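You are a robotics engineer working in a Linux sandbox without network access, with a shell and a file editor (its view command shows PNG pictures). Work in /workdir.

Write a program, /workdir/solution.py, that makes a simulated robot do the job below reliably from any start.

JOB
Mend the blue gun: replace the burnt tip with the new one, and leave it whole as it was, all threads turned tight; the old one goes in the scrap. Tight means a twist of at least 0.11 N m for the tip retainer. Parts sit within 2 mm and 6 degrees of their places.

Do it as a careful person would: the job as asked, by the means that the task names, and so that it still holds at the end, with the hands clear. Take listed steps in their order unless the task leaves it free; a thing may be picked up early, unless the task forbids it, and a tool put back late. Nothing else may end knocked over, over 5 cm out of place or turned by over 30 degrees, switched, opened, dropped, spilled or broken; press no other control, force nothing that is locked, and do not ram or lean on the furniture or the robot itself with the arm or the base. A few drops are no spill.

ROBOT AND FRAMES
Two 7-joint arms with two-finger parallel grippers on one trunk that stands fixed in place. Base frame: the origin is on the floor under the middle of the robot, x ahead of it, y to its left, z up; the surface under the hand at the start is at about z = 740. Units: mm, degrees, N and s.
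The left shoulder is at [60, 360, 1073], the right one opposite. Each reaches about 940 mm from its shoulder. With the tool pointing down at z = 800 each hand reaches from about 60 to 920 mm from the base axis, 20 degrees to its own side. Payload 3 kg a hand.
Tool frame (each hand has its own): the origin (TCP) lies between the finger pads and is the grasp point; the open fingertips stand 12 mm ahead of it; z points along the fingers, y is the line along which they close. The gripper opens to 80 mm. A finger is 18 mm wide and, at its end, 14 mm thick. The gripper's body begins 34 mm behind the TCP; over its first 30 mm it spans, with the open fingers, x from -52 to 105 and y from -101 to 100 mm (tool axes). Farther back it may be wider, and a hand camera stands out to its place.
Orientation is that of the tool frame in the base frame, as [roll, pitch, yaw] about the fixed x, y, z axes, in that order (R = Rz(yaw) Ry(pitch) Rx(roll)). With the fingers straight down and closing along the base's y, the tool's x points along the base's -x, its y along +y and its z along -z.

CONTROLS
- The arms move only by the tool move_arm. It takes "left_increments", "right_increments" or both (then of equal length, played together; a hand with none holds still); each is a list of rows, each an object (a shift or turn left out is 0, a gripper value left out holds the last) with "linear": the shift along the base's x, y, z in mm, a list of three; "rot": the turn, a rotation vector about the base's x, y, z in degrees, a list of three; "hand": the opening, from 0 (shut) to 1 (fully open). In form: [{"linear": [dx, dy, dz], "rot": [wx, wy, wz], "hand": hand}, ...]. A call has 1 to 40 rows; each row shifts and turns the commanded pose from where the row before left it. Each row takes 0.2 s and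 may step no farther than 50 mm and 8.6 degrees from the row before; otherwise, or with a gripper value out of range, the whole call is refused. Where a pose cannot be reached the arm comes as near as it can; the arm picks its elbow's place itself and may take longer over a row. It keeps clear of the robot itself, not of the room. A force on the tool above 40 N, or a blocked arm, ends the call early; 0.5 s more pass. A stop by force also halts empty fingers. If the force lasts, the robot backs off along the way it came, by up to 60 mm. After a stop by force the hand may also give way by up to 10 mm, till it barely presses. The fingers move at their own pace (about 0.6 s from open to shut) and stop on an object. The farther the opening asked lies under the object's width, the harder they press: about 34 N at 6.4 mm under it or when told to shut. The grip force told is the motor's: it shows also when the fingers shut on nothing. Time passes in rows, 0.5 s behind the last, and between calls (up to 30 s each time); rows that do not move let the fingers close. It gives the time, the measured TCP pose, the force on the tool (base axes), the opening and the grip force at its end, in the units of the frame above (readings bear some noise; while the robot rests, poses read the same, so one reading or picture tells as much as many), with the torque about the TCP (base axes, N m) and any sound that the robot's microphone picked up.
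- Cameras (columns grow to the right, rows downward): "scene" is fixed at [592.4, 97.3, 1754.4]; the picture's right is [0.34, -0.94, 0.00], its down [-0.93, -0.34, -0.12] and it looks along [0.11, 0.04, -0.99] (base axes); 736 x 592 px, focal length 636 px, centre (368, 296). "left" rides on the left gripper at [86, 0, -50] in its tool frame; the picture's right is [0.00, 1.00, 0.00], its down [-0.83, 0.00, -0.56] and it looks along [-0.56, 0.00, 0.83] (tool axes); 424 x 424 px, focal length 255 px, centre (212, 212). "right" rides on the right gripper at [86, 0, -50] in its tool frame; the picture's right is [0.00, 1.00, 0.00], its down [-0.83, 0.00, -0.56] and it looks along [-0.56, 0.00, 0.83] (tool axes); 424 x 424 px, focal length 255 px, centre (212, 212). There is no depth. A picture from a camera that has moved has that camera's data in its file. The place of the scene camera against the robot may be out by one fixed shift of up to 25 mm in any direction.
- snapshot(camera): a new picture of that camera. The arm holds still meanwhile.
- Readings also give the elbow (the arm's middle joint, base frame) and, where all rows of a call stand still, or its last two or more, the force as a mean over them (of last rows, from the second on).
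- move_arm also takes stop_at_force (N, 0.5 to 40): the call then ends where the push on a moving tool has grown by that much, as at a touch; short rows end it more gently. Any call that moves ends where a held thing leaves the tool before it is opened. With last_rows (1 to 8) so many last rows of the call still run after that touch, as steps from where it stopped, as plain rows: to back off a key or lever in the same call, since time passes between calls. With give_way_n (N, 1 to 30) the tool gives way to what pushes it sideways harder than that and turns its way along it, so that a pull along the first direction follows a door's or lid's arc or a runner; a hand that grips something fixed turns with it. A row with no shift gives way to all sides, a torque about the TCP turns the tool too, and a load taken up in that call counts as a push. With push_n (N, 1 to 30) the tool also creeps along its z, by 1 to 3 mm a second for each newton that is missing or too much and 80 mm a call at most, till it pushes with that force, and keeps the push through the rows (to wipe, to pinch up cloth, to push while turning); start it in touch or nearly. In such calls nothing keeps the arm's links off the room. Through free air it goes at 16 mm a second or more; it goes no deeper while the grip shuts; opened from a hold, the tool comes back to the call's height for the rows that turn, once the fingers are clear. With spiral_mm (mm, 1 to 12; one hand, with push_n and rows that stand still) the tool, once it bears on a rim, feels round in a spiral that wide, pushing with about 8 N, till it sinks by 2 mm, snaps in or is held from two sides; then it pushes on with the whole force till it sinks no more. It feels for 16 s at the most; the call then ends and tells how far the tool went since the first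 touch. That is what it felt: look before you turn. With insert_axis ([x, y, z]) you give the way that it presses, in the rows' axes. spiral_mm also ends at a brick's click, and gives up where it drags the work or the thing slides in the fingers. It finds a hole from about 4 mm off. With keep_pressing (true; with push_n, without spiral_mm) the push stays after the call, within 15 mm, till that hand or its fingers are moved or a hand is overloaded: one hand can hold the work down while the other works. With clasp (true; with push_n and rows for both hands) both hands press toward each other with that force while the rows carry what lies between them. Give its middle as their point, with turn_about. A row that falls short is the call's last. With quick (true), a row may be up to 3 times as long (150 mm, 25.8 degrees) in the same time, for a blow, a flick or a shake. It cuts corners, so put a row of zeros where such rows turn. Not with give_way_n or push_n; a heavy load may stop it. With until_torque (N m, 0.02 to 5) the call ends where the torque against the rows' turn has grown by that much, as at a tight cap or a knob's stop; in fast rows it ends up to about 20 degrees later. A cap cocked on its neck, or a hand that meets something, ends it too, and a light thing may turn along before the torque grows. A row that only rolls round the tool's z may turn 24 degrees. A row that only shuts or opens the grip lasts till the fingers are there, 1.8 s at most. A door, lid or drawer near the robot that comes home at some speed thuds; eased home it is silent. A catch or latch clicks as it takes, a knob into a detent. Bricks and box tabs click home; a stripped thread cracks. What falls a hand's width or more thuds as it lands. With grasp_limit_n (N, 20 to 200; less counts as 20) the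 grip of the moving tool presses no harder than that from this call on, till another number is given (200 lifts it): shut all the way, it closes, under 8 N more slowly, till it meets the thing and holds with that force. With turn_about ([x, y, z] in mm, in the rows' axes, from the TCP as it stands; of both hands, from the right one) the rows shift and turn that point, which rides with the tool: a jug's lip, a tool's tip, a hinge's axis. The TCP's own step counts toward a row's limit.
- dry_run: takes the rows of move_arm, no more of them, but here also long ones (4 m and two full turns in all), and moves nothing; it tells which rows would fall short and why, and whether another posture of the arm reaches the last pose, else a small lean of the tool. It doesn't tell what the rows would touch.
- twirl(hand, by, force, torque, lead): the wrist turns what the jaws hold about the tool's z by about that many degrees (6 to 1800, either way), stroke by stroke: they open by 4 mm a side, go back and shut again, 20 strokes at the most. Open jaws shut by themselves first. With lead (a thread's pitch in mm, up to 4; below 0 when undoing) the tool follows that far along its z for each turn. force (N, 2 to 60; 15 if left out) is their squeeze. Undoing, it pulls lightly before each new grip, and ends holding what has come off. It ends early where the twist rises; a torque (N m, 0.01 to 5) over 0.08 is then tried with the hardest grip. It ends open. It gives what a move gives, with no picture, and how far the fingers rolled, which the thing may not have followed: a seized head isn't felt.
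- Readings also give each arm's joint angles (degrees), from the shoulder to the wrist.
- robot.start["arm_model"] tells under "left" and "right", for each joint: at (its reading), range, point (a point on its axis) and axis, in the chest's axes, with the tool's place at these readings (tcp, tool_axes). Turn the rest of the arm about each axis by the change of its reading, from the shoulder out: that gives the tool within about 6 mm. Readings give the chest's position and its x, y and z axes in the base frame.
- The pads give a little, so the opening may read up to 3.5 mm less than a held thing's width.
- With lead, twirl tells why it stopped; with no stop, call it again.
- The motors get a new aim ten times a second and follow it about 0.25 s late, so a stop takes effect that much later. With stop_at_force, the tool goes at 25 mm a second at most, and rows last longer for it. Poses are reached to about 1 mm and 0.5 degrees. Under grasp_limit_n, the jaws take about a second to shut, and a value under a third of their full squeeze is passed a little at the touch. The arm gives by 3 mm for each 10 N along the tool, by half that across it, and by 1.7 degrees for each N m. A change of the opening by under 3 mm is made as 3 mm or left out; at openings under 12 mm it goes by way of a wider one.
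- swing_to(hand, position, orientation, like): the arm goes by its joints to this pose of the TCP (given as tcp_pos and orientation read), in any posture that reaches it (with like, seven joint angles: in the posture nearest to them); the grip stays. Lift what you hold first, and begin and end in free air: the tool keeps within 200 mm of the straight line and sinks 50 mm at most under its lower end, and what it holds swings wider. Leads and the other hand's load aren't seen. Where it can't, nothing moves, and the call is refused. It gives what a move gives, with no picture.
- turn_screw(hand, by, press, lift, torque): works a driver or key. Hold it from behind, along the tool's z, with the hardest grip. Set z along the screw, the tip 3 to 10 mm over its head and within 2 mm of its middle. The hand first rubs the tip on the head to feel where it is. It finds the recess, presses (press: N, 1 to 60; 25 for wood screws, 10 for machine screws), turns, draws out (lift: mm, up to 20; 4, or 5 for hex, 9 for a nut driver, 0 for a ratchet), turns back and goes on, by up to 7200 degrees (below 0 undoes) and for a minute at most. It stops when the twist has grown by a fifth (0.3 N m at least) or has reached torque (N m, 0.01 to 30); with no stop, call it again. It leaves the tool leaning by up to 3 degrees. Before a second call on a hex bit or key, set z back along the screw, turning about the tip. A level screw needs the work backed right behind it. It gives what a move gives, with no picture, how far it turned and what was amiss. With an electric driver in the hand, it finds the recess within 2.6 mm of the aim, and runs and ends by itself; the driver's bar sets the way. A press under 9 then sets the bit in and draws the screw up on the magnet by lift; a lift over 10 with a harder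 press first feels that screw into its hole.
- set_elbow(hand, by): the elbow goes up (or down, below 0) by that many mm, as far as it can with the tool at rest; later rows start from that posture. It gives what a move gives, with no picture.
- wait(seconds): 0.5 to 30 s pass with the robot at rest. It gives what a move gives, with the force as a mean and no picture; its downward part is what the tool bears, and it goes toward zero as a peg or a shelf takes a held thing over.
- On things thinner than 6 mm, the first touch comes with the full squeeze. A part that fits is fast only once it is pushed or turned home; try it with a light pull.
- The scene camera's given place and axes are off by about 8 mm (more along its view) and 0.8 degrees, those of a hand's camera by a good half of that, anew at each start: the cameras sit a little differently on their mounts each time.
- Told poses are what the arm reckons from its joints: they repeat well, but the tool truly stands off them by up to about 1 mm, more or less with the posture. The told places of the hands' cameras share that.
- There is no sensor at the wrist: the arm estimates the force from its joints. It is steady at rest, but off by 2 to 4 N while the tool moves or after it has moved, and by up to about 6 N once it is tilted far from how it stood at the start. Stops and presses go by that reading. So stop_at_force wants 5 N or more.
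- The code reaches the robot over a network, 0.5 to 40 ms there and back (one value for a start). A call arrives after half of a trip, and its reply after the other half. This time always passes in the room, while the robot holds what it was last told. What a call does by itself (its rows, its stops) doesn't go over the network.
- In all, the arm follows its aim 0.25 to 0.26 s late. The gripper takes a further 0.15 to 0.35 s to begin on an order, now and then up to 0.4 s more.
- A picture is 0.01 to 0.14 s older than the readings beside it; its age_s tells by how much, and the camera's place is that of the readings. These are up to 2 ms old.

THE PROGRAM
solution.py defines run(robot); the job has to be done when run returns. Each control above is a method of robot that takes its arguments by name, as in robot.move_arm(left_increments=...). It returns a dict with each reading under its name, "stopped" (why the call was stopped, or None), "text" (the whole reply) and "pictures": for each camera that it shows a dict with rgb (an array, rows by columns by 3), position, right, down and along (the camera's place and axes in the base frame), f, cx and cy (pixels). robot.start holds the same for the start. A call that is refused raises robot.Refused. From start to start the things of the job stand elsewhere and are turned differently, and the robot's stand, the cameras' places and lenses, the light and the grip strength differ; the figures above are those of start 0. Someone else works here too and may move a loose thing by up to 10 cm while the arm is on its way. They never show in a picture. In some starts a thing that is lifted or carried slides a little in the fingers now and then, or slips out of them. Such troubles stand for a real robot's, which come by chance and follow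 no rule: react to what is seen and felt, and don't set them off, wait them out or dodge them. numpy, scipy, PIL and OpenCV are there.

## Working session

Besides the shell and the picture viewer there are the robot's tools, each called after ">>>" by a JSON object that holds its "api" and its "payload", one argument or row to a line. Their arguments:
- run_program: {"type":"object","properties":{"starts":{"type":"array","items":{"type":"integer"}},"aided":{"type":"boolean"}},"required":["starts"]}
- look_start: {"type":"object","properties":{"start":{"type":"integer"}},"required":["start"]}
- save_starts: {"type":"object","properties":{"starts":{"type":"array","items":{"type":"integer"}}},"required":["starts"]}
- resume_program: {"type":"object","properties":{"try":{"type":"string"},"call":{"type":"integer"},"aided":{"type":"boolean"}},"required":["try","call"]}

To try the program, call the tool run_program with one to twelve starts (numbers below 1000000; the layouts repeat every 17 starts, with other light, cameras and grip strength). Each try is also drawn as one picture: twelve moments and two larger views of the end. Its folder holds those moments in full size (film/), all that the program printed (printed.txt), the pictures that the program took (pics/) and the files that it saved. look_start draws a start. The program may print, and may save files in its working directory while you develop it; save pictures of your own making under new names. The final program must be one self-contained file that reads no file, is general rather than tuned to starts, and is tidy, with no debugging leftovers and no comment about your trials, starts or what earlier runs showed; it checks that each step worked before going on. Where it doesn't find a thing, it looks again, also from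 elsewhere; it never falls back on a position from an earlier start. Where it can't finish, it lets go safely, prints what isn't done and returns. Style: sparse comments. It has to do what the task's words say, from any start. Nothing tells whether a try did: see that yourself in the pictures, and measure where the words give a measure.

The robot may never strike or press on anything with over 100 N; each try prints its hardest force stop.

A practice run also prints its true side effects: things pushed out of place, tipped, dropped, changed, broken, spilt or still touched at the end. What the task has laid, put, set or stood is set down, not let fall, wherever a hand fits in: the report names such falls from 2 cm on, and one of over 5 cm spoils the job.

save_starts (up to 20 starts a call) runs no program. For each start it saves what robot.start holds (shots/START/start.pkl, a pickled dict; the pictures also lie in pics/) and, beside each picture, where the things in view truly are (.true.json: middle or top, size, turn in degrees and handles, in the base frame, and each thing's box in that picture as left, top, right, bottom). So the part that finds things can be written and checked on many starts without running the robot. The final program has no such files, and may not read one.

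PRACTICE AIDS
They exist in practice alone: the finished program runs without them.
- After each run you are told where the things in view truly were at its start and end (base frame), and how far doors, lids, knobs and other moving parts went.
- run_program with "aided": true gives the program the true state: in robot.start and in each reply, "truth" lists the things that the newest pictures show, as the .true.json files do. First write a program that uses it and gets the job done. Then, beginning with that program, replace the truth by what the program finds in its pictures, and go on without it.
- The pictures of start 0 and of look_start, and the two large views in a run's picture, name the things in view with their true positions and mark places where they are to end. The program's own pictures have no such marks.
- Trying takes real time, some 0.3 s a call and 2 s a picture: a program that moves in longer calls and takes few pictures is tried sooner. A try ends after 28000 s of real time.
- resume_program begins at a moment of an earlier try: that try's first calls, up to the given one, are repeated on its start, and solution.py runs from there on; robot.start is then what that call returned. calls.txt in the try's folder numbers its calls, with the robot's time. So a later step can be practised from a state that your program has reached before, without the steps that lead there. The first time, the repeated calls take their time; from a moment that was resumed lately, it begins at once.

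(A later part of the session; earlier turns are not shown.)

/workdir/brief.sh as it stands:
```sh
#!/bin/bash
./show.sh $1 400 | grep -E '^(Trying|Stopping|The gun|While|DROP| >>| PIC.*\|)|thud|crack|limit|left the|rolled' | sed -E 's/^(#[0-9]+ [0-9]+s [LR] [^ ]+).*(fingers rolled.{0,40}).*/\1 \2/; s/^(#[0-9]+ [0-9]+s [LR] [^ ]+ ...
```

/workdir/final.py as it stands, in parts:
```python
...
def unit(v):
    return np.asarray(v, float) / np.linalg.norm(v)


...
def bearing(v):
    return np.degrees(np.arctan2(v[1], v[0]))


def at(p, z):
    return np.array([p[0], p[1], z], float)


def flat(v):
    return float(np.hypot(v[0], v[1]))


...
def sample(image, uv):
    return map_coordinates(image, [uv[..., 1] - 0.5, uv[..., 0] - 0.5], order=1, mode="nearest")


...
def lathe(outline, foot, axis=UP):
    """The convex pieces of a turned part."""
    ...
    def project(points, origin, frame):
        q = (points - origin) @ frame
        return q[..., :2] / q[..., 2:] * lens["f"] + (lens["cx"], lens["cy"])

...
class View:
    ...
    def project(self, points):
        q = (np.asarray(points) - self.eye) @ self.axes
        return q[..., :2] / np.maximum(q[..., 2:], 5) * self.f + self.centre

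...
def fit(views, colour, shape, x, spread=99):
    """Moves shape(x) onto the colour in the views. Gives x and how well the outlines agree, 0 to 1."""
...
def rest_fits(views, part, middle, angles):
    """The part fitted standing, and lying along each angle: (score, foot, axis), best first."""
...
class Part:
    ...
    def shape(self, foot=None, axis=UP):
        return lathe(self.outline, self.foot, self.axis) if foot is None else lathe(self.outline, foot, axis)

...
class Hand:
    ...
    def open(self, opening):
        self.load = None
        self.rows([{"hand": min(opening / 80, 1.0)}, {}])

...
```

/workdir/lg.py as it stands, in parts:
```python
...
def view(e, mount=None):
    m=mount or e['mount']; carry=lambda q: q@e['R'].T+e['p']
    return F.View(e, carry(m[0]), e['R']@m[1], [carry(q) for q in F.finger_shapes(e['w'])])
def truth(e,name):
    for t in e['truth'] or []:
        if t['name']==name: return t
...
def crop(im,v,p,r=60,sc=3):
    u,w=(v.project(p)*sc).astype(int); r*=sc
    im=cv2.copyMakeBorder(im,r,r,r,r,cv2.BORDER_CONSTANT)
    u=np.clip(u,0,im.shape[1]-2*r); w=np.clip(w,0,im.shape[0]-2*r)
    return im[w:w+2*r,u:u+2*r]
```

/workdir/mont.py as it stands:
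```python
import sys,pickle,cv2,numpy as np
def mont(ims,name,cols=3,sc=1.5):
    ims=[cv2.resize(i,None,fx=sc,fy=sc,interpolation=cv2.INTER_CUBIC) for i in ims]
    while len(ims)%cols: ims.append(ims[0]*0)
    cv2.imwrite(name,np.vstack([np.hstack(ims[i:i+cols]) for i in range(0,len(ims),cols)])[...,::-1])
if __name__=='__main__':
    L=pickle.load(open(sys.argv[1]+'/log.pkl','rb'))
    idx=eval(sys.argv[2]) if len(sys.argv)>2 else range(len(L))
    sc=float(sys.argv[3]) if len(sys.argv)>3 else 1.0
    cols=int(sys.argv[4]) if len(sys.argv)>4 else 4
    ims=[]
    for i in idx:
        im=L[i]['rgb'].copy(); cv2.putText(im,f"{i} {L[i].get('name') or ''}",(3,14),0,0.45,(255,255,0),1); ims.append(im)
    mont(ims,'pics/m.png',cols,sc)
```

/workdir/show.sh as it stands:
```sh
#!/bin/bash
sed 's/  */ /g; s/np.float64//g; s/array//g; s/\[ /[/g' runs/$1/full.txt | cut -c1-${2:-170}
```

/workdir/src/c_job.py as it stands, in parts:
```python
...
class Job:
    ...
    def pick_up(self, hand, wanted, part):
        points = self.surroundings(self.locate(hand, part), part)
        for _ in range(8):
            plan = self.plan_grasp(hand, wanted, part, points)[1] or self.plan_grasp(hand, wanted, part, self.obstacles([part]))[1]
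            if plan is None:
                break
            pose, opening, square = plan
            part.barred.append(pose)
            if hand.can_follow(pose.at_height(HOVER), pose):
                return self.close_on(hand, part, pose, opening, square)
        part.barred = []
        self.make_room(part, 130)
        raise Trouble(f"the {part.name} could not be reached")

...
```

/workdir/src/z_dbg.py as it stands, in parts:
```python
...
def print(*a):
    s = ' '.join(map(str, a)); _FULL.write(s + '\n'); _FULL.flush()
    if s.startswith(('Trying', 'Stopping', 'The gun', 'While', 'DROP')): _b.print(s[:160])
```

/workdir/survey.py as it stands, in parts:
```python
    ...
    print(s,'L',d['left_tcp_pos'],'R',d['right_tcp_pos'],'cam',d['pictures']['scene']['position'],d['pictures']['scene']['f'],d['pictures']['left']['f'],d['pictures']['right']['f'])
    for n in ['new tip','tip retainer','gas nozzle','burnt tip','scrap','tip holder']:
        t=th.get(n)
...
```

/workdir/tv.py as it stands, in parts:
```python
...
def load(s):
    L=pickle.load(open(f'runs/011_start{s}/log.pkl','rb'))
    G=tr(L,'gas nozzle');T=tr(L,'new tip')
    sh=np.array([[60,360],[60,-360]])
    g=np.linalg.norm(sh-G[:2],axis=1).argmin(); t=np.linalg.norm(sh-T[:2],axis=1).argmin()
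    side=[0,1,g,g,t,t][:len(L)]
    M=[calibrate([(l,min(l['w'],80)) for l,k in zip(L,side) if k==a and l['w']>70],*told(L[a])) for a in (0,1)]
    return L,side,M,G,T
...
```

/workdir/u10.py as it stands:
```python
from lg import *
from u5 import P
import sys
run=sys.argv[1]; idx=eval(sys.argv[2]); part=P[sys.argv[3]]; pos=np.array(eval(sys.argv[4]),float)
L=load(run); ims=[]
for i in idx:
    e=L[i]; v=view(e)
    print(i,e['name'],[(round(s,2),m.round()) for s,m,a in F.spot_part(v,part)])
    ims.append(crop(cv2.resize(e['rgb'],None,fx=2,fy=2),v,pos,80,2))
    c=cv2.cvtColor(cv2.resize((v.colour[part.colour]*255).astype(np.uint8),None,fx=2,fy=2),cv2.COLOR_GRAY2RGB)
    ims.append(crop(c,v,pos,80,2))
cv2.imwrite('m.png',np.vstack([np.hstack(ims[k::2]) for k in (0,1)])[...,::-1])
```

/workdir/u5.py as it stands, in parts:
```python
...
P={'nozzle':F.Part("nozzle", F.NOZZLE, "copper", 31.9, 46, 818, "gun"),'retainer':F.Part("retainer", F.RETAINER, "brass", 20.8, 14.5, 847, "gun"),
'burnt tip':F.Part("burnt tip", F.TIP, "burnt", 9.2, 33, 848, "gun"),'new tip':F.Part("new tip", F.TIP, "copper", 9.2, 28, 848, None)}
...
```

View /workdir/m.png

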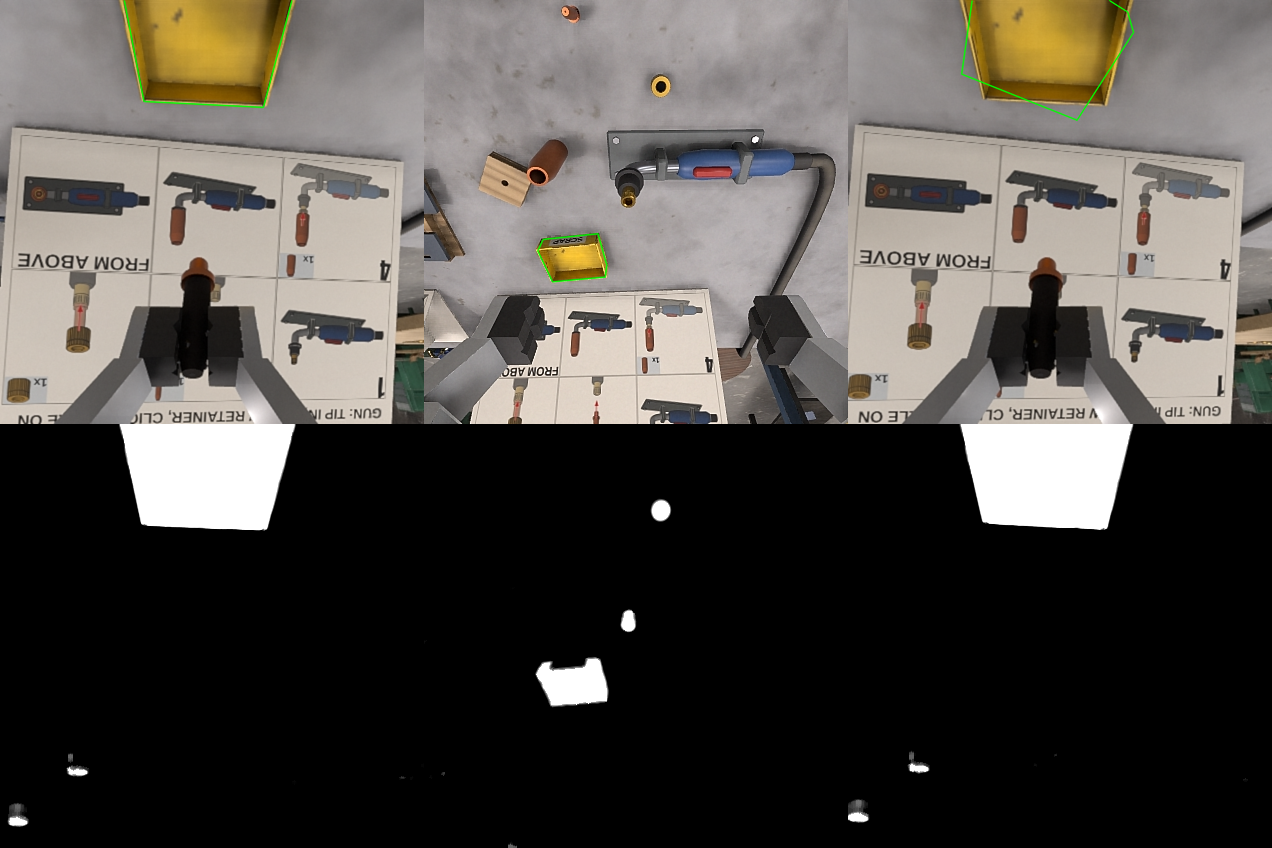

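```bash
cd /workdir && ./brief.sh 018_start14 130 | grep -E "locate axis|grasp|plan_park|DROP|Trying" | sed -n 1,34p; python3 - <<'E'
import pickle,numpy as np,json,glob
np.set_printoptions(precision=2,suppress=True,linewidth=200)
s=pickle.load(open('shots/0/start.pkl','rb'))
for side in ('left','right'):
    m=s['arm_model'][side]
    for k in m: print(side,k,np.round(np.array(m[k]),2).tolist())
for n in range(17):
    T={}
    for f in glob.glob(f'shots/{n}/pics/*.true.json'):
        d=json.load(open(f)); d=d if isinstance(d,list) else d.get('things',d)
        for t in d: T[t['name']]=t.get('centre',t.get('top'))
    print(n,[ (k,[int(c) for c in T[k][:2]]) for k in ('gas nozzle','new tip','scrap','tip holder') if k in T])
E
```

```text
 >> plan_park p[734.3 -240.4 786. ] yaw 0 lean 0 axis [0. 0. 1.]
DROP nozzle at [734.4 -240.4 867.3]
Trying again: the nozzle was dropped for practice.
 >> plan_park p[650.3 -0.4 754.6] yaw 0 lean 0 axis [0. 0. 1.]
DROP retainer at [650.3 -0.5 807.3]
Trying again: the retainer was dropped for practice.
 >> locate axis [0.0, 0.0, 1.0] new tip at [595.6 -179.1 761.5] err [-0.4 -0.1 0.5] true tilt 0
 >> grasp right new tip p[595.6 -179.1 768. ] yaw 0 pitch 0 open 25 square True
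DROP new tip at [595.5 -178.7 841.7]
Trying again: the new tip was dropped for practice.
 >> locate axis [-1.0, -0.02, -0.06] new tip at [684.2 -178.1 745.7] err [0.2 -0.1 -0.3] true tilt 94
 >> grasp right new tip p[680.6 -178.2 754.4] yaw 1 pitch -15 open 25 square True
 >> plan_park p[631.6 77.1 755.5] yaw -30 lean 12 axis [-0.9 0.5 -0.1]
 >> locate axis [-0.9, 0.43, -0.06] new tip at [635.5 80.3 745.7] err [-48.5 258.3 -0.3] true tilt 94
 >> grasp right new tip p[630.7 82.7 755.6] yaw 154 pitch 45 open 25 square True
 >> locate axis [-0.0, -0.0, -1.0] retainer at [597.8 0.4 749.2] err [-52.2 1.4 -169.8] true tilt 0
 >> grasp right retainer p[596.8 0.6 761.4] yaw -15 pitch -15 open 37 square True
 >> plan_park p[629.1 24.9 759.4] yaw 150 lean 50 axis [0.9 -0.5 0. ]
 >> locate axis [0.89, -0.46, 0.0] retainer at [631.9 25.6 750.3] err [0.9 0.6 -0.7] true tilt 90
 >> grasp left retainer p[633. 25.1 754.3] yaw -27 pitch 0 open 37 square True
 >> plan_park p[651.6 -0.4 753.8] yaw 0 lean 0 axis [1. 0. 0.]
 >> locate axis [1.0, 0.0, 0.0] retainer at [649.4 9.6 750.3] err [0.4 0.6 0.3] true tilt 90
 >> grasp left retainer p[650.7 9.6 754.3] yaw 0 pitch 0 open 37 square True
 >> plan_park p[651.5 -0.4 754.1] yaw 0 lean 0 axis [1. 0. 0.]
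 >> locate axis [1.0, 0.0, 0.0] retainer at [651. -0.8 750.3] err [1. 1.2 0.3] true tilt 90
 >> grasp left retainer p[652.3 -0.8 754.3] yaw 0 pitch 0 open 37 square True
 >> plan_park p[651.7 -0.4 754.4] yaw 0 lean 0 axis [1. 0. 0.]
 >> locate axis [1.0, -0.0, 0.0] retainer at [650.3 -0.3 750.3] err [1.3 0.7 0.3] true tilt 90
 >> grasp left retainer p[651.5 -0.3 754.3] yaw -0 pitch 0 open 30 square True
 >> plan_park p[651.6 -0.4 754.2] yaw 0 lean 0 axis [1. 0. 0.]
 >> locate axis [1.0, 0.01, 0.0] retainer at [650.2 -0.1 750.3] err [1.2 0.9 0.3] true tilt 90
 >> grasp left retainer p[651.5 -0. 754.3] yaw 1 pitch 0 open 37 square True
 >> plan_park p[651.5 -0.4 754.4] yaw 0 lean 0 axis [1. 0. 0.]
 >> locate axis [1.0, 0.01, 0.0] retainer at [650.7 -0.2 750.3] err [0.7 0.8 0.3] true tilt 90
left at [0.48, -5.58, -0.33, 117.48, -0.03, 68.14, 0.14]
left range [[-164.0, 164.0], [-99.0, 99.0], [-164.0, 164.0], [6.0, 174.0], [-164.0, 164.0], [-33.0, 179.0], [-209.0, 119.0]]
left point [[60.0, 360.0, 0.0], [60.0, 360.0, 0.0], [29.3, 360.3, 314.5], [111.4, 360.0, 322.5], [498.4, 359.0, 255.9], [498.4, 359.0, 255.9], [586.4, 358.7, 148.8]]
left axis [[0.0, 0.0, -1.0], [0.01, 1.0, 0.0], [0.1, -0.0, -1.0], [0.0, 1.0, -0.0], [-0.93, 0.0, 0.37], [0.0, 1.0, -0.0], [0.0, 0.0, 1.0]]Traceback (most recent call last):
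    return bound(*args, **kwds)
numpy._core._exceptions._UFuncOutputCastingError: Cannot cast ufunc 'multiply' output from dtype('float64') to dtype('bool') with casting rule 'same_kind'

During handling of the above exception, another exception occurred:

Traceback (most recent call last):
  File "<stdin>", line 6, in <module>
numpy._core._exceptions._UFuncOutputCastingError: Cannot cast ufunc 'multiply' output from dtype('float64') to dtype('bool') with casting rule 'same_kind'
```

```bash
cd /workdir && python3 u10.py 018_start11 '[48,49,52,53,54,55]' 'new tip' '[593,-103,746]' 2>&1 | tail; cat u5.py | head -12; cat tjob.py
```

```text
48 pick_up/locate []
49 pick_up/locate []
52 pick_up/locate [(np.float64(0.67), array([ 593., -105.,  745.]))]
53 find/lookouts [(np.float64(0.7), array([ 593., -102.,  745.]))]
54 find/lookouts [(np.float64(0.83), array([ 593., -103.,  745.]))]
55 find/lookouts [(np.float64(0.77), array([ 593., -103.,  745.]))]
from lg import *
P={'nozzle':F.Part("nozzle", F.NOZZLE, "copper", 31.9, 46, 818, "gun"),'retainer':F.Part("retainer", F.RETAINER, "brass", 20.8, 14.5, 847, "gun"),
'burnt tip':F.Part("burnt tip", F.TIP, "burnt", 9.2, 33, 848, "gun"),'new tip':F.Part("new tip", F.TIP, "copper", 9.2, 28, 848, None)}
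if __name__=='__main__':
  ims=[]
  for run,i in (('016_start8',7),('016_start8',18),('016_start8',8),('016_start2',24),('016_start10',6)):
    e=load(run)[i]; v=view(e); part=P[e['load']]
    foot=e['R']@e['base']+e['p']; ax=e['R']@e['axis']
    im=over(e,v,part.shape(foot,ax),sc=2)
    ims.append(crop(im,v,e['p'],95,2))
    c=cv2.cvtColor(cv2.resize((v.colour[part.colour]*255).astype(np.uint8),None,fx=2,fy=2),cv2.COLOR_GRAY2RGB)
    c[...,2]=np.maximum(c[...,2],cv2.resize((~v.open).astype(np.uint8)*120,None,fx=2,fy=2))
import pickle,json,time,sys,glob,numpy as np, final as F
np.set_printoptions(precision=1,suppress=True,linewidth=200)
class R: pass
def job(s):
    r=R(); r.start=pickle.load(open(f'shots/{s}/start.pkl','rb')); j=F.Job(r); T={}
    for f in glob.glob(f'shots/{s}/pics/*.true.json')+glob.glob(f'shots/{s}/*.true.json'):
        d=json.load(open(f)); d=d if isinstance(d,list) else d.get('things',d)
        for t in d: T[t['name']]=t
    g=T['gas nozzle']['centre']; j.gun=F.at(g,818); j.handle=90; t=T['scrap']; j.tray=np.array([*t['top'][:2],t['yaw']])
    j.new.put('bench',F.at(T['new tip']['centre'],740))
    for p in j.parts[:3]: p.foot=F.at(j.gun,p.seat)
    j.worker=max(j.hands,key=j.merit); j.T=T
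    return j
if __name__=='__main__':
  for s in range(17):
    t0=time.time(); j=job(s); out=f"L{s} {j.worker.side[0]} {time.time()-t0:.1f}s"
    for p in j.parts[:3]: p.place='hand'
    for h in j.hands:
        c,p=j.plan_scrap(h); out+=f" | {h.side[0]} scrap {c:.0f}"+(f" lean {F.flat(p.lean):.0f} z {p.p[2]:.0f}" if p else '')
        c,p=j.plan_grasp(h,j.worker,j.new,j.obstacles([j.new])); out+=f" tip {c:.0f}"+(f" yaw {p[0].yaw:.0f} l {F.flat(p[0].lean):.0f} z{p[0].p[2]:.0f} w{p[1]:.0f}" if p else '')
    print(out,f"{time.time()-t0:.1f}")
```

View /workdir/m.png

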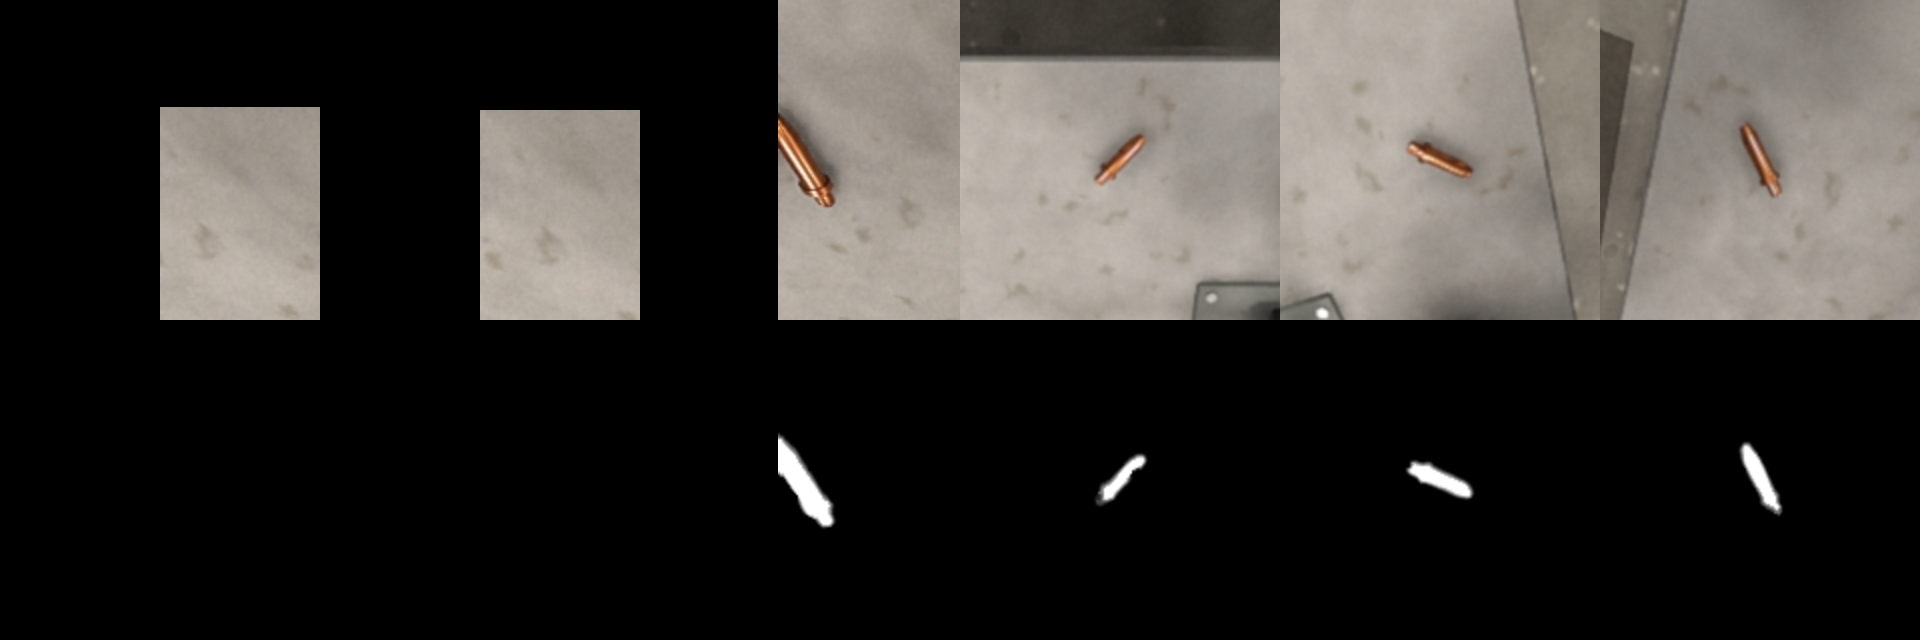

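```bash
cd /workdir && python3 - <<'E'
import pickle,numpy as np,json,glob
s=pickle.load(open('shots/0/start.pkl','rb'))
m=s['arm_model']['left']; print({k:m[k] for k in m if k not in('at','range','point','axis')})
m=s['arm_model']['right']; print(m)
for n in range(17):
    T={}
    for f in glob.glob(f'shots/{n}/pics/*.true.json'):
        d=json.load(open(f)); d=d if isinstance(d,list) else d.get('things',d)
        for t in d: T[t['name']]=t.get('centre',t.get('top'))
    print(n,[ (k[:7],[int(c) for c in T[k][:2]]) for k in ('gas nozzle','new tip','scrap','tip holder') if k in T])
E
```

```text
{'slides': [False, False, False, False, False, False, False], 'tcp': [586.3, 358.7, 48.8], 'tool_axes': [[-1.0, 0.0004, 0.0005], [0.0004, 1.0, -0.0001], [-0.0005, -0.0001, -1.0]]}
{'at': [15.87, -7.35, 5.8, 126.69, 0.83, 60.63, 21.21], 'range': [[-164.0, 164.0], [-99.0, 99.0], [-164.0, 164.0], [6.0, 174.0], [-164.0, 164.0], [-33.0, 179.0], [-209.0, 119.0]], 'point': [[60.0, -360.0, 0.0], [60.0, -360.0, 0.0], [21.1, -371.1, 313.4], [97.1, -340.8, 323.9], [446.4, -204.0, 207.4], [446.4, -204.0, 207.4], [528.4, -172.2, 100.4]], 'axis': [[0.0, 0.0, 1.0], [-0.2734, 0.9619, 0.0], [-0.1231, -0.035, 0.9918], [-0.3685, 0.9296, -0.0129], [0.8124, 0.3152, -0.4906], [-0.3618, 0.9322, -0.0002], [-0.0001, -0.0003, -1.0]], 'slides': [False, False, False, False, False, False, False], 'tcp': [528.4, -172.2, 0.4], 'tool_axes': [[-1.0, 0.0, 0.0001], [0.0, 1.0, -0.0003], [-0.0001, -0.0003, -1.0]]}
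0 [('gas noz', [730, 90]), ('new tip', [644, 131]), ('scrap', [871, -23]), ('tip hol', [710, -26])]
1 [('gas noz', [730, 90]), ('new tip', [652, -103]), ('scrap', [875, -53]), ('tip hol', [725, -15])]
2 [('gas noz', [780, -60]), ('new tip', [643, -163]), ('scrap', [882, -156]), ('tip hol', [728, -137])]
3 [('gas noz', [730, -10]), ('new tip', [640, 70]), ('scrap', [833, -112]), ('tip hol', [652, -111])]
4 [('gas noz', [730, 90]), ('new tip', [715, 11]), ('scrap', [823, 11]), ('tip hol', [603, 42])]
5 [('gas noz', [730, -210]), ('new tip', [683, -113]), ('scrap', [841, -228]), ('tip hol', [709, -393])]
6 [('gas noz', [730, -10]), ('new tip', [620, 32]), ('scrap', [869, -152]), ('tip hol', [633, -158])]
7 [('gas noz', [730, 90]), ('new tip', [664, -6]), ('scrap', [861, -109])]
8 [('gas noz', [730, 90]), ('new tip', [788, -58]), ('scrap', [885, 124]), ('tip hol', [708, -8])]
9 [('gas noz', [730, -10]), ('new tip', [652, -39]), ('scrap', [886, -143]), ('tip hol', [685, -191])]
10 [('gas noz', [730, 90]), ('new tip', [807, -149]), ('scrap', [849, 25]), ('tip hol', [661, -1])]
11 [('gas noz', [730, -10]), ('new tip', [659, -90]), ('scrap', [858, 17])]
12 [('gas noz', [730, -110]), ('new tip', [579, -163]), ('scrap', [908, -210]), ('tip hol', [763, -285])]
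13 [('gas noz', [730, 90]), ('new tip', [796, -157]), ('scrap', [837, -8]), ('tip hol', [696, -66])]
14 [('gas noz', [730, -60]), ('new tip', [596, -179]), ('scrap', [836, -188]), ('tip hol', [630, -84])]
15 [('gas noz', [730, 40]), ('new tip', [810, -205]), ('scrap', [879, -24]), ('tip hol', [625, -107])]
16 [('gas noz', [730, 90]), ('new tip', [759, -66]), ('scrap', [830, -14]), ('tip hol', [663, 15])]
```

```bash
cd /workdir && ./show.sh 018_start11 150 | awk '/PIC 47/{f=1} f' | sed -n 1,62p
```

```text
 PIC 47 park/check_hold | new tip (597, -98, 915) tilt 95 yaw 76
 >> check_hold base [-12.7 -0.8 2.2] pitch 123 sure False new tip at [598.5 -101.6 915.3] err [1.5 -3.6 0.3] true tilt 95
#257 488s R seat_tip/park n31 stop_a=12 p[608.9 -108.1 771.9] y-30 l[16.7 29.1] f[-2. -2. 2.] w11.5 J42
#258 488s R seat_tip/park n1 stop_a=12 p[608.7 -107.8 772.8] y-30 l[16.7 29.1] f[-1. -2. 1.] w11.5 J42
#259 492s R seat_tip/park n20 stop_a=6 p[608.9 -108.2 755.1] y-30 l[16.7 29.1] f[-2. -2. 1.] w11.5 J41 STOP
#260 493s R seat_tip/park n2 p[608.9 -108.2 755.1] y-30 l[16.7 29.1] f[-2. -2. 1.] w31.5 J41
#261 494s R seat_tip/park n4 p[608.3 -107.5 804.7] y-30 l[16.7 28.9] f[-1. -2. 0.] w31.5 J42
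#262 496s R seat_tip/retire n5 p[608.2 -108. 923.9] y-30 l[16.7 28.9] f[-0. -2. 0.] w31.5 J44
#263 499s R seat_tip/retire n11 p[440.6 -489.8 1083. ] y0 l[-0. -0.] f[-0. -1. 1.] w79.9 J-21
#264 500s L pick_up/locate n9 p[671.8 105.9 984.3] y-28 l[-15.8 -29.1] f[2. 1. -1.] w79.9 J-174 left hand out of reach, approached as far as the arm c
#265 500s L pick_up/locate n40 stop_a=12 p[668.6 102. 982.2] y-29 l[-15.6 -29.1] f[0. 1. -0.] w79.9 J-174 left hand out of reach, approached as far as
#266 501s L pick_up/locate n6 stop_a=12 p[665.7 97.7 980.3] y-30 l[-15.9 -28.4] f[3. 3. -2.] w79.9 J-174 left hand out of reach, approached as far as 
#267 502s L pick_up/locate n1 p[665.7 97.7 980.2] y-30 l[-15.9 -28.4] f[3. 3. -2.] w79.9 J-174
 PIC 48 pick_up/locate | new tip (593, -103, 746) tilt 94 yaw -138
#269 503s L pick_up/locate n6 p[664.3 93.8 978. ] y-30 l[-15.7 -28.5] f[1. 1. -0.] w79.9 J-173 left hand out of reach, approached as far as the arm ca
#270 504s L pick_up/locate n40 stop_a=12 p[661.3 89.5 975.8] y-29 l[-15.7 -28. ] f[0. 2. -1.] w79.9 J-172 left hand out of reach, approached as far as
#271 505s L pick_up/locate n3 stop_a=12 p[658.8 85.1 973.9] y-29 l[-15.4 -28.2] f[0. 1. 0.] w79.9 J-170 left hand out of reach, approached as far as t
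#272 506s L pick_up/locate n1 p[658.8 85.2 973.9] y-29 l[-15.4 -28.2] f[0. 1. 0.] w79.9 J-170
 PIC 49 pick_up/locate
#274 506s L pick_up/locate n13 p[656.5 82.9 972.2] y-27 l[-15.1 -27.8] f[2. 2. -1.] w79.9 J-168 left hand out of reach, approached as far as the arm c
#275 507s L pick_up/locate n40 stop_a=12 p[654. 77.8 969.8] y-24 l[-14.9 -27.5] f[1. 1. -0.] w79.9 J-165 left hand out of reach, approached as far as 
#276 508s L pick_up/locate n1 p[654. 77.9 969.7] y-24 l[-14.8 -27.5] f[1. 1. -0.] w79.9 J-165
 PIC 50 pick_up/locate
#278 509s L pick_up/locate n16 p[650.9 73.2 967.7] y-28 l[-14.6 -27.4] f[1. 1. 1.] w79.9 J-170 left hand out of reach, approached as far as the arm ca
#279 510s L pick_up/locate n38 stop_a=12 p[647.6 69.2 964.8] y-31 l[-14.5 -27.4] f[0. 1. -0.] w79.9 J-171 left hand out of reach, approached as far as
#280 511s L pick_up/locate n1 p[647.8 69.1 965.1] y-31 l[-14.6 -27.3] f[0. 1. -0.] w79.9 J-171
 PIC 51 pick_up/locate
#282 512s L pick_up/locate n23 p[645.6 66.2 963.5] y-35 l[-14.5 -27.1] f[1. 1. -0.] w79.9 J-174 left hand out of reach, approached as far as the arm c
#283 513s L pick_up/locate n36 stop_a=12 p[643.8 62. 961.9] y-39 l[-14.4 -26.9] f[0. 0. -1.] w79.9 J-179 left hand out of reach, approached as far as 
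#284 513s L pick_up/locate n1 p[643.7 61.9 961.8] y-39 l[-14.5 -26.8] f[0. 0. -1.] w79.9 J-179
 PIC 52 pick_up/locate
Trying again: the new tip is not seen where it was.
#286 515s L lookouts/retire n12 p[625.3 99. 970.4] y-36 l[-13.5 -25.3] f[0. 0. -0.] w79.9 J-179 left hand out of reach, approached as far as the arm c
#287 518s R find/lookouts n10 p[546.8 -115.2 1019.8] y0 l[-0. 0.1] f[-1. -0. 1.] w79.9 J28
#288 519s R find/lookouts n1 p[545.9 -113.7 1019.7] y0 l[-0. 0.1] f[-1. -1. 1.] w79.9 J28
 PIC 53 find/lookouts
#290 522s R find/lookouts n10 p[616.2 -113.3 1020.4] y70 l[-0.1 -0.1] f[-1. -1. 1.] w79.9 J-38
#291 523s R find/lookouts n1 p[616.2 -113.5 1020.2] y70 l[-0.1 -0.1] f[-0. -1. 1.] w79.9 J-38
 PIC 54 find/lookouts
#293 527s R find/lookouts n19 p[616. -114. 1020.] y-70 l[-0. 0.] f[-0. -0. 1.] w79.9 J98
#294 528s R find/lookouts n1 p[615.9 -113.9 1019.9] y-70 l[0. -0.] f[-0. 0. 1.] w79.9 J98
 PIC 55 find/lookouts
#296 531s R find/lookouts n10 p[416.8 -113.4 1019.8] y0 l[0.2 -0.2] f[-1. -0. -0.] w79.9 J27
#297 532s R find/lookouts n1 p[416.3 -113.1 1020.1] y-0 l[0.1 -0.1] f[-1. -0. -0.] w79.9 J27
 PIC 56 find/lookouts
#299 537s R find/lookouts n24 p[675.4 -113. 1020.4] y180 l[0.2 -0. ] f[-0. -0. -0.] w79.9 J-152
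#300 538s R find/lookouts n1 p[675.3 -113.5 1020.2] y180 l[0.2 -0. ] f[-0. -0. -0.] w79.9 J-152
 PIC 57 find/lookouts
#302 544s R lookouts/retire n24 p[440.6 -490.2 1082.3] y-0 l[0.2 -0. ] f[-1. 0. 1.] w79.9 J-21
#303 544s L find/lookouts n7 p[622.3 98.3 970.1] y-35 l[-13.2 -25.4] f[1. 0. -1.] w79.9 J-178 left hand out of reach, approached as far as the arm can
#304 545s L find/lookouts n1 p[622.6 98.3 970.3] y-35 l[-13.2 -25.4] f[1. 1. -0.] w79.9 J-178
 PIC 58 find/lookouts
#306 546s L find/lookouts n7 p[616.5 109.3 971. ] y-34 l[-12.8 -24.7] f[1. 1. 0.] w79.9 J-177 left hand out of reach, approached as far as the arm can
#307 547s L find/lookouts n1 p[616.5 109. 970.8] y-34 l[-12.8 -24.6] f[1. 1. 0.] w79.9 J-178
 PIC 59 find/lookouts
#309 548s L lookouts/retire n11 p[607.5 127.1 974.8] y-32 l[-12.6 -24. ] f[1. 0. 1.] w79.9 J-178 left hand out of reach, approached as far as the arm 
#310 549s R find/lookouts n5 p[527.2 -333. 1019.5] y-0 l[0. 0.2] f[-2. -0. 1.] w79.9 J0
#311 550s R find/lookouts n1 p[526.3 -333.8 1019.7] y-0 l[0.1 0.1] f[-1. -0. 0.] w79.9 J-0
 PIC 60 find/lookouts
#313 553s R find/lookouts n5 p[526.9 -533.3 1019.1] y-0 l[0.1 0.1] f[-1. -2. 1.] w79.9 J-21
#314 554s R find/lookouts n1 p[526.5 -534.3 1019.2] y-0 l[0.1 0.1] f[-0. -1. 1.] w79.9 J-21
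 PIC 61 find/lookouts
```

```bash
cd /workdir && ./show.sh 018_start11 260 | awk '/PIC 30/{f=1} f' | sed -n 1,52p | cut -c1-200 | grep -v "^ >>" | sed -n '1,4p;24,52p'; grep -c "out of reach" runs/01[5-8]*/full.txt; ls runs/018_start11; head -c 600 runs/018_start11/calls.txt
```

```text
 PIC 30 set_on/check_hold | new tip (748, 14, 905) tilt 4 yaw 55
#160 378s L seat_tip/set_on n7 stop_a=12 p[721.8 -4.1 894.7] y-29 l[-23.3 -42.4] f[1. 4. 0.] w8.3 J-110
#161 380s L seat_tip/set_on n3 stop_a=12 p[722.4 -4.4 884.2] y-29 l[-23.3 -42.5] f[0. -0. 0.] w8.3 J-111
#162 380s L seat_tip/set_on n1 stop_a=12 p[722.2 -4.4 884.2] y-29 l[-23.3 -42.5] f[0. -1. 0.] w8.3 J-111
#182 406s L seat_tip/set_on n1 p[722.1 -4.6 878.1] y-29 l[-23.7 -42.3] f[-3. -0. -2.] w8.3 J-115
#183 408s L seat_tip/set_on n1 stop_a=12 p[721.5 -5.5 879.4] y-29 l[-23.6 -42.4] f[-0. 3. -2.] w8.3 J-115
#184 408s L seat_tip/set_on n1 stop_a=12 p[721.5 -5.6 879.4] y-29 l[-23.4 -42.6] f[0. 5. -0.] w8.3 J-115
#185 409s L seat_tip/set_on n1 stop_a=12 p[721. -5.7 879.4] y-29 l[-23.5 -42.5] f[3. 5. 0.] w8.3 J-115
#186 410s L seat_tip/set_on n9 stop_a=6 p[721.3 -5.7 875.6] y-29 l[-23.2 -42.6] f[2. 4. 2.] w8.3 J-115 STOP
#187 411s L seat_tip/set_on n1 p[721.2 -5.8 877.5] y-29 l[-23.4 -42.5] f[2. 4. -1.] w8.3 J-114
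#188 412s L seat_tip/set_on n1 stop_a=12 p[720.1 -5.5 878.6] y-29 l[-23.7 -42.6] f[2. 2. -0.] w8.3 J-115
#189 413s L seat_tip/set_on n1 stop_a=12 p[720. -4.9 879.1] y-29 l[-23.6 -42.5] f[-0. 1. -1.] w8.3 J-115
#190 413s L seat_tip/set_on n1 stop_a=12 p[720.2 -4.7 879.3] y-29 l[-23.6 -42.5] f[-0. 1. -1.] w8.3 J-115
#191 415s L seat_tip/set_on n10 stop_a=6 p[719.8 -4.6 874.8] y-29 l[-23.6 -42.5] f[0. 3. -1.] w8.3 J-115 STOP
#192 416s L seat_tip/set_on n1 p[719.8 -4.4 878.2] y-29 l[-23.7 -42.5] f[-0. 2. -3.] w8.3 J-114
#193 417s L seat_tip/set_on n1 stop_a=12 p[721.2 -5.2 878. ] y-29 l[-23.5 -42.4] f[-2. 5. -2.] w8.3 J-114
#194 418s L seat_tip/set_on n1 stop_a=12 p[721.4 -5.5 878. ] y-29 l[-23.5 -42.4] f[-1. 5. -2.] w8.3 J-114
#195 418s L seat_tip/set_on n1 stop_a=12 p[722. -6. 877.5] y-29 l[-23.5 -42.4] f[-2. 6. -2.] w8.3 J-114
#196 420s L seat_tip/set_on n9 stop_a=6 p[721.8 -6. 876.3] y-29 l[-23.5 -42.4] f[-4. 5. 1.] w8.3 J-114 STOP
#197 420s L seat_tip/set_on n1 p[722.6 -7.2 879.6] y-29 l[-23.6 -42.5] f[-2. 4. -2.] w8.3 J-113
#198 422s L seat_tip/set_on n5 p[722.1 -7.5 904.1] y-29 l[-23.6 -42.5] f[0. 2. -3.] w8.3 J-109
#199 423s L seat_tip/set_on n3 p[722.7 -7.5 965.8] y-29 l[-23.6 -42.5] f[0. 1. -2.] w8.3 J-117
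#200 424s L seat_tip/set_on n1 p[736.4 21.4 965.6] y-29 l[-23.6 -42.5] f[-0. 1. -0.] w0.0 J-122 heard: thud stopped in row 1 (left hand): the held thing left the tool; the commanded pose is now the me
 PIC 32 seat_tip/set_on | new tip (810, -63, 753) tilt 78 yaw 158 | burnt tip (855, 36, 750) tilt 94 yaw -98 | scrap (857, 16, 744) tilt None yaw 97
Trying again: the new tip slipped out of the fingers.
#202 425s L seen_on_gun/gun_views n10 p[735.7 17.2 966.1] y-36 l[-20.8 -37.1] f[1. 1. -0.] w79.9 J-159 left hand out of reach, approached as far as the arm can: row 2 (row 2: joint 6 at its end (1 is 
#203 426s L seen_on_gun/gun_views n9 stop_a=12 p[736.1 16.8 965.8] y-36 l[-20.3 -36.4] f[0. 2. -2.] w79.9 J-170 left hand out of reach, approached as far as the arm can: row 1 (row 1: joint 6 at its e
#204 427s L seen_on_gun/gun_views n1 p[736. 16.8 965.9] y-36 l[-20.4 -36.4] f[0. 2. -1.] w79.9 J-169
 PIC 33 seen_on_gun/gun_views | new tip (836, -66, 746) tilt 94 yaw -3
#206 428s L seen_on_gun/gun_views n8 p[736.1 16.5 965.7] y-36 l[-20.3 -36.3] f[-1. 3. -2.] w79.9 J-173 left hand out of reach, approached as far as the arm can: row 1 (row 1: joint 6 at its end (1 is 
#207 429s L seen_on_gun/gun_views n9 stop_a=12 p[735.1 16. 966.1] y-36 l[-19.8 -36.1] f[0. 1. -0.] w79.9 J-178 left hand out of reach, approached as far as the arm can: row 1 (row 1: joint 6 at its en
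runs/016_start0/full.txt:0
runs/016_start10/full.txt:0
runs/016_start2/full.txt:0
runs/016_start8/full.txt:0
runs/017_start1/full.txt:0
runs/017_start3/full.txt:0
runs/017_start4/full.txt:66
runs/017_start5/full.txt:0
runs/017_start6/full.txt:0
runs/017_start7/full.txt:0
runs/017_start8/full.txt:0
runs/017_start9/full.txt:19
runs/018_start11/full.txt:87
runs/018_start12/full.txt:0
runs/018_start13/full.txt:0
runs/018_start14/full.txt:3
runs/018_start15/full.txt:2
runs/018_start16/full.txt:1
runs/018_start4/full.txt:1
runs/018_start5/full.txt:0
calls.txt
film
film.png
full.txt
log.pkl
pics
printed.txt
solution.py
1 1.9 s move_arm
2 2.6 s move_arm
3 2.6 s snapshot
4 4.4 s move_arm
5 5.1 s move_arm
6 5.1 s snapshot
7 9.7 s move_arm
8 12.4 s move_arm
9 13.2 s move_arm
10 13.2 s snapshot
11 16.4 s move_arm
12 17.1 s move_arm
13 17.2 s snapshot
14 19.1 s move_arm
15 20.0 s move_arm
16 22.6 s move_arm
17 24.3 s move_arm
18 27.0 s move_arm
19 30.4 s move_arm
20 31.9 s move_arm
21 33.8 s move_arm
22 33.8 s snapshot
23 41.5 s move_arm
24 42.6 s move_arm
25 44.2 s move_arm
26 46.1 s move_arm
27 46.1 s snapshot
28 47.4 s move_arm
29 49.6 s move_arm
30 51.1 s move_arm
31 51.2 s snapshot
32 52.9 s move_arm
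33 53.8 
```

```bash
cd /workdir && cat > v2.py <<'E'
from lg import *
from u5 import P
import glob
ims=[]
for run in sorted(glob.glob('runs/01[5-8]_*')):
    run=run[5:]; n=0
    for i,e in enumerate(load(run)):
        t=truth(e,'tip retainer')
        if t and e['name'].endswith('close_on') and 60<t['tilt']<120 and not e['load'] and F.flat(np.array(t['centre'])-e['p'])<25 and n<4:
            n+=1; v=view(e); c=crop(cv2.resize(e['rgb'],None,fx=2,fy=2,interpolation=cv2.INTER_CUBIC),v,np.array(t['centre'],float),45,2).copy()
            cv2.putText(c,f"{run[1:3]}_{run[9:]} {i}",(2,14),0,0.5,(255,0,0),1); ims.append(c)
while len(ims)%7: ims.append(ims[0]*0)
cv2.imwrite('m.png',np.vstack([np.hstack(ims[k:k+7]) for k in range(0,len(ims),7)])[...,::-1])
E
python3 v2.py
```

```text
(no output)
```

View /workdir/m.png

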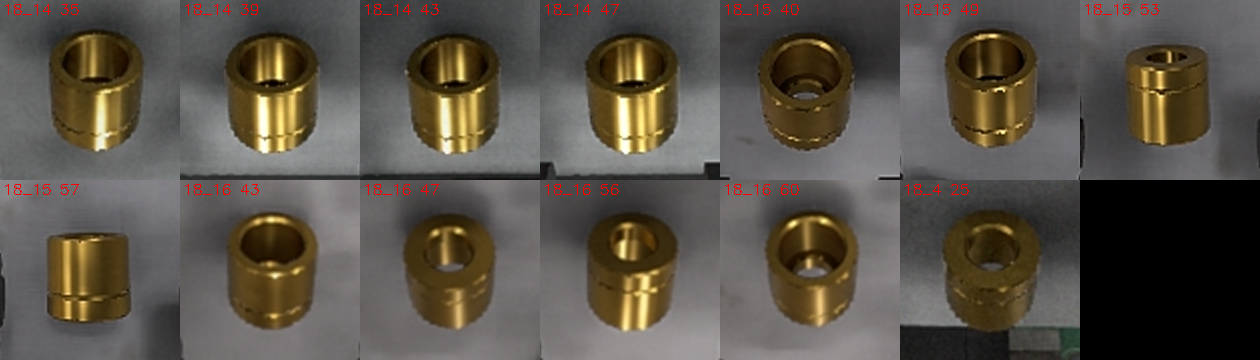

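```bash
cd /workdir && cat > v3.py <<'E'
from lg import *
from u5 import P
import glob
R=P['retainer']
def meas(v,middle,axis):
    x,_=F.fit([v],R.colour,lambda x:R.shape(middle+F.at(x,0)-axis*R.length/2,axis),[0,0])
    middle=middle+F.at(x,0)
    out=axis*np.sign(axis@(v.eye-middle))
    ring=F.lathe([(0,1),(1,1)],np.zeros(3),out)[0][:24]
    inner,outer=(F.sample(v.grey,v.project(middle+out*R.length/2+r*ring)) for r in (6.7,9.1))
    d=np.log((inner+.03)/(outer+.03))
    return np.median(abs(d)),np.mean(abs(d)),np.median(d),F.unit(v.eye-middle)@out
res=[]
for run in sorted(glob.glob('runs/01[3-8]_*')):
    run=run[5:]; n=0
    try: L=load(run)
    except Exception: continue
    for i,e in enumerate(L):
        t=truth(e,'tip retainer')
        if not t or e['load'] or t['centre'][2]>760 or F.flat(np.array(t['centre'])-e['p'])>25: continue
        c=np.array(t['centre'],float)
        if e['name'].endswith('close_on') and 60<t['tilt']<120 and n<5:
            n+=1; v=view(e); a=F.unit(F.at(e['R'][:,0],0)); s,foot,a=F.rest_fits([v],R,c,[F.bearing(a)+k for k in (0,30,-30)])[0]
            res.append(('lying',run,i,meas(v,foot+a*R.length/2,a)))
        elif (t['tilt']<5 or t['tilt']>175) and e['name'].endswith(('close_on','locate')):
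            res.append((('up' if t['tilt']<5 else 'inv')+'_'+e['name'][-6:],run,i,meas(view(e),c,F.UP)))
for r in res:
    if not r[0].startswith('up'): print(r[0],r[1],r[2],np.round(r[3],2))
for k in ('up_ose_on','up_locate'):
    a=np.array([r[3] for r in res if r[0]==k]); print(k,len(a),a.min(0),a.max(0))
E
python3 v3.py
```

```text
inv_locate 015_start2 20 [ 1.15  1.17 -1.15  0.93]
inv_locate 015_start2 21 [ 0.77  0.73 -0.77  0.94]
lying 018_start14 35 [ 0.72  0.69 -0.62  0.71]
lying 018_start14 39 [ 0.49  0.55 -0.33  0.71]
lying 018_start14 43 [ 0.54  0.55 -0.23  0.71]
lying 018_start14 47 [ 0.48  0.53 -0.22  0.72]
lying 018_start14 51 [ 0.71  0.71 -0.41  0.71]
lying 018_start15 40 [ 0.53  0.58 -0.38  0.84]
inv_locate 018_start15 42 [ 1.22  1.28 -1.22  0.93]
inv_locate 018_start15 43 [ 0.67  0.69 -0.67  0.93]
inv_ose_on 018_start15 44 [ 1.78  1.36 -1.78  0.54]
lying 018_start15 49 [ 0.68  0.75 -0.68  0.7 ]
lying 018_start15 53 [ 0.06  0.07 -0.02  0.36]
lying 018_start15 57 [ 0.18  0.16 -0.16  0.15]
inv_locate 018_start16 37 [ 1.    1.   -1.    0.93]
inv_locate 018_start16 38 [ 0.68  0.65 -0.68  0.93]
inv_ose_on 018_start16 39 [ 1.13  0.97 -1.13  0.5 ]
lying 018_start16 43 [ 0.71  0.66 -0.71  0.73]
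lying 018_start16 47 [0.03 0.15 0.01 0.86]
lying 018_start16 56 [ 0.03  0.16 -0.01  0.73]
lying 018_start16 60 [ 0.53  0.54 -0.31  0.86]
lying 018_start16 68 [ 0.68  0.63 -0.68  0.73]
lying 018_start4 25 [0.05 0.11 0.03 0.85]
up_ose_on 39 [ 0.04  0.04 -0.08  0.68] [0.08 0.09 0.03 0.72]
up_locate 88 [ 0.02  0.03 -0.1   0.91] [0.69 0.62 0.05 0.95]
```

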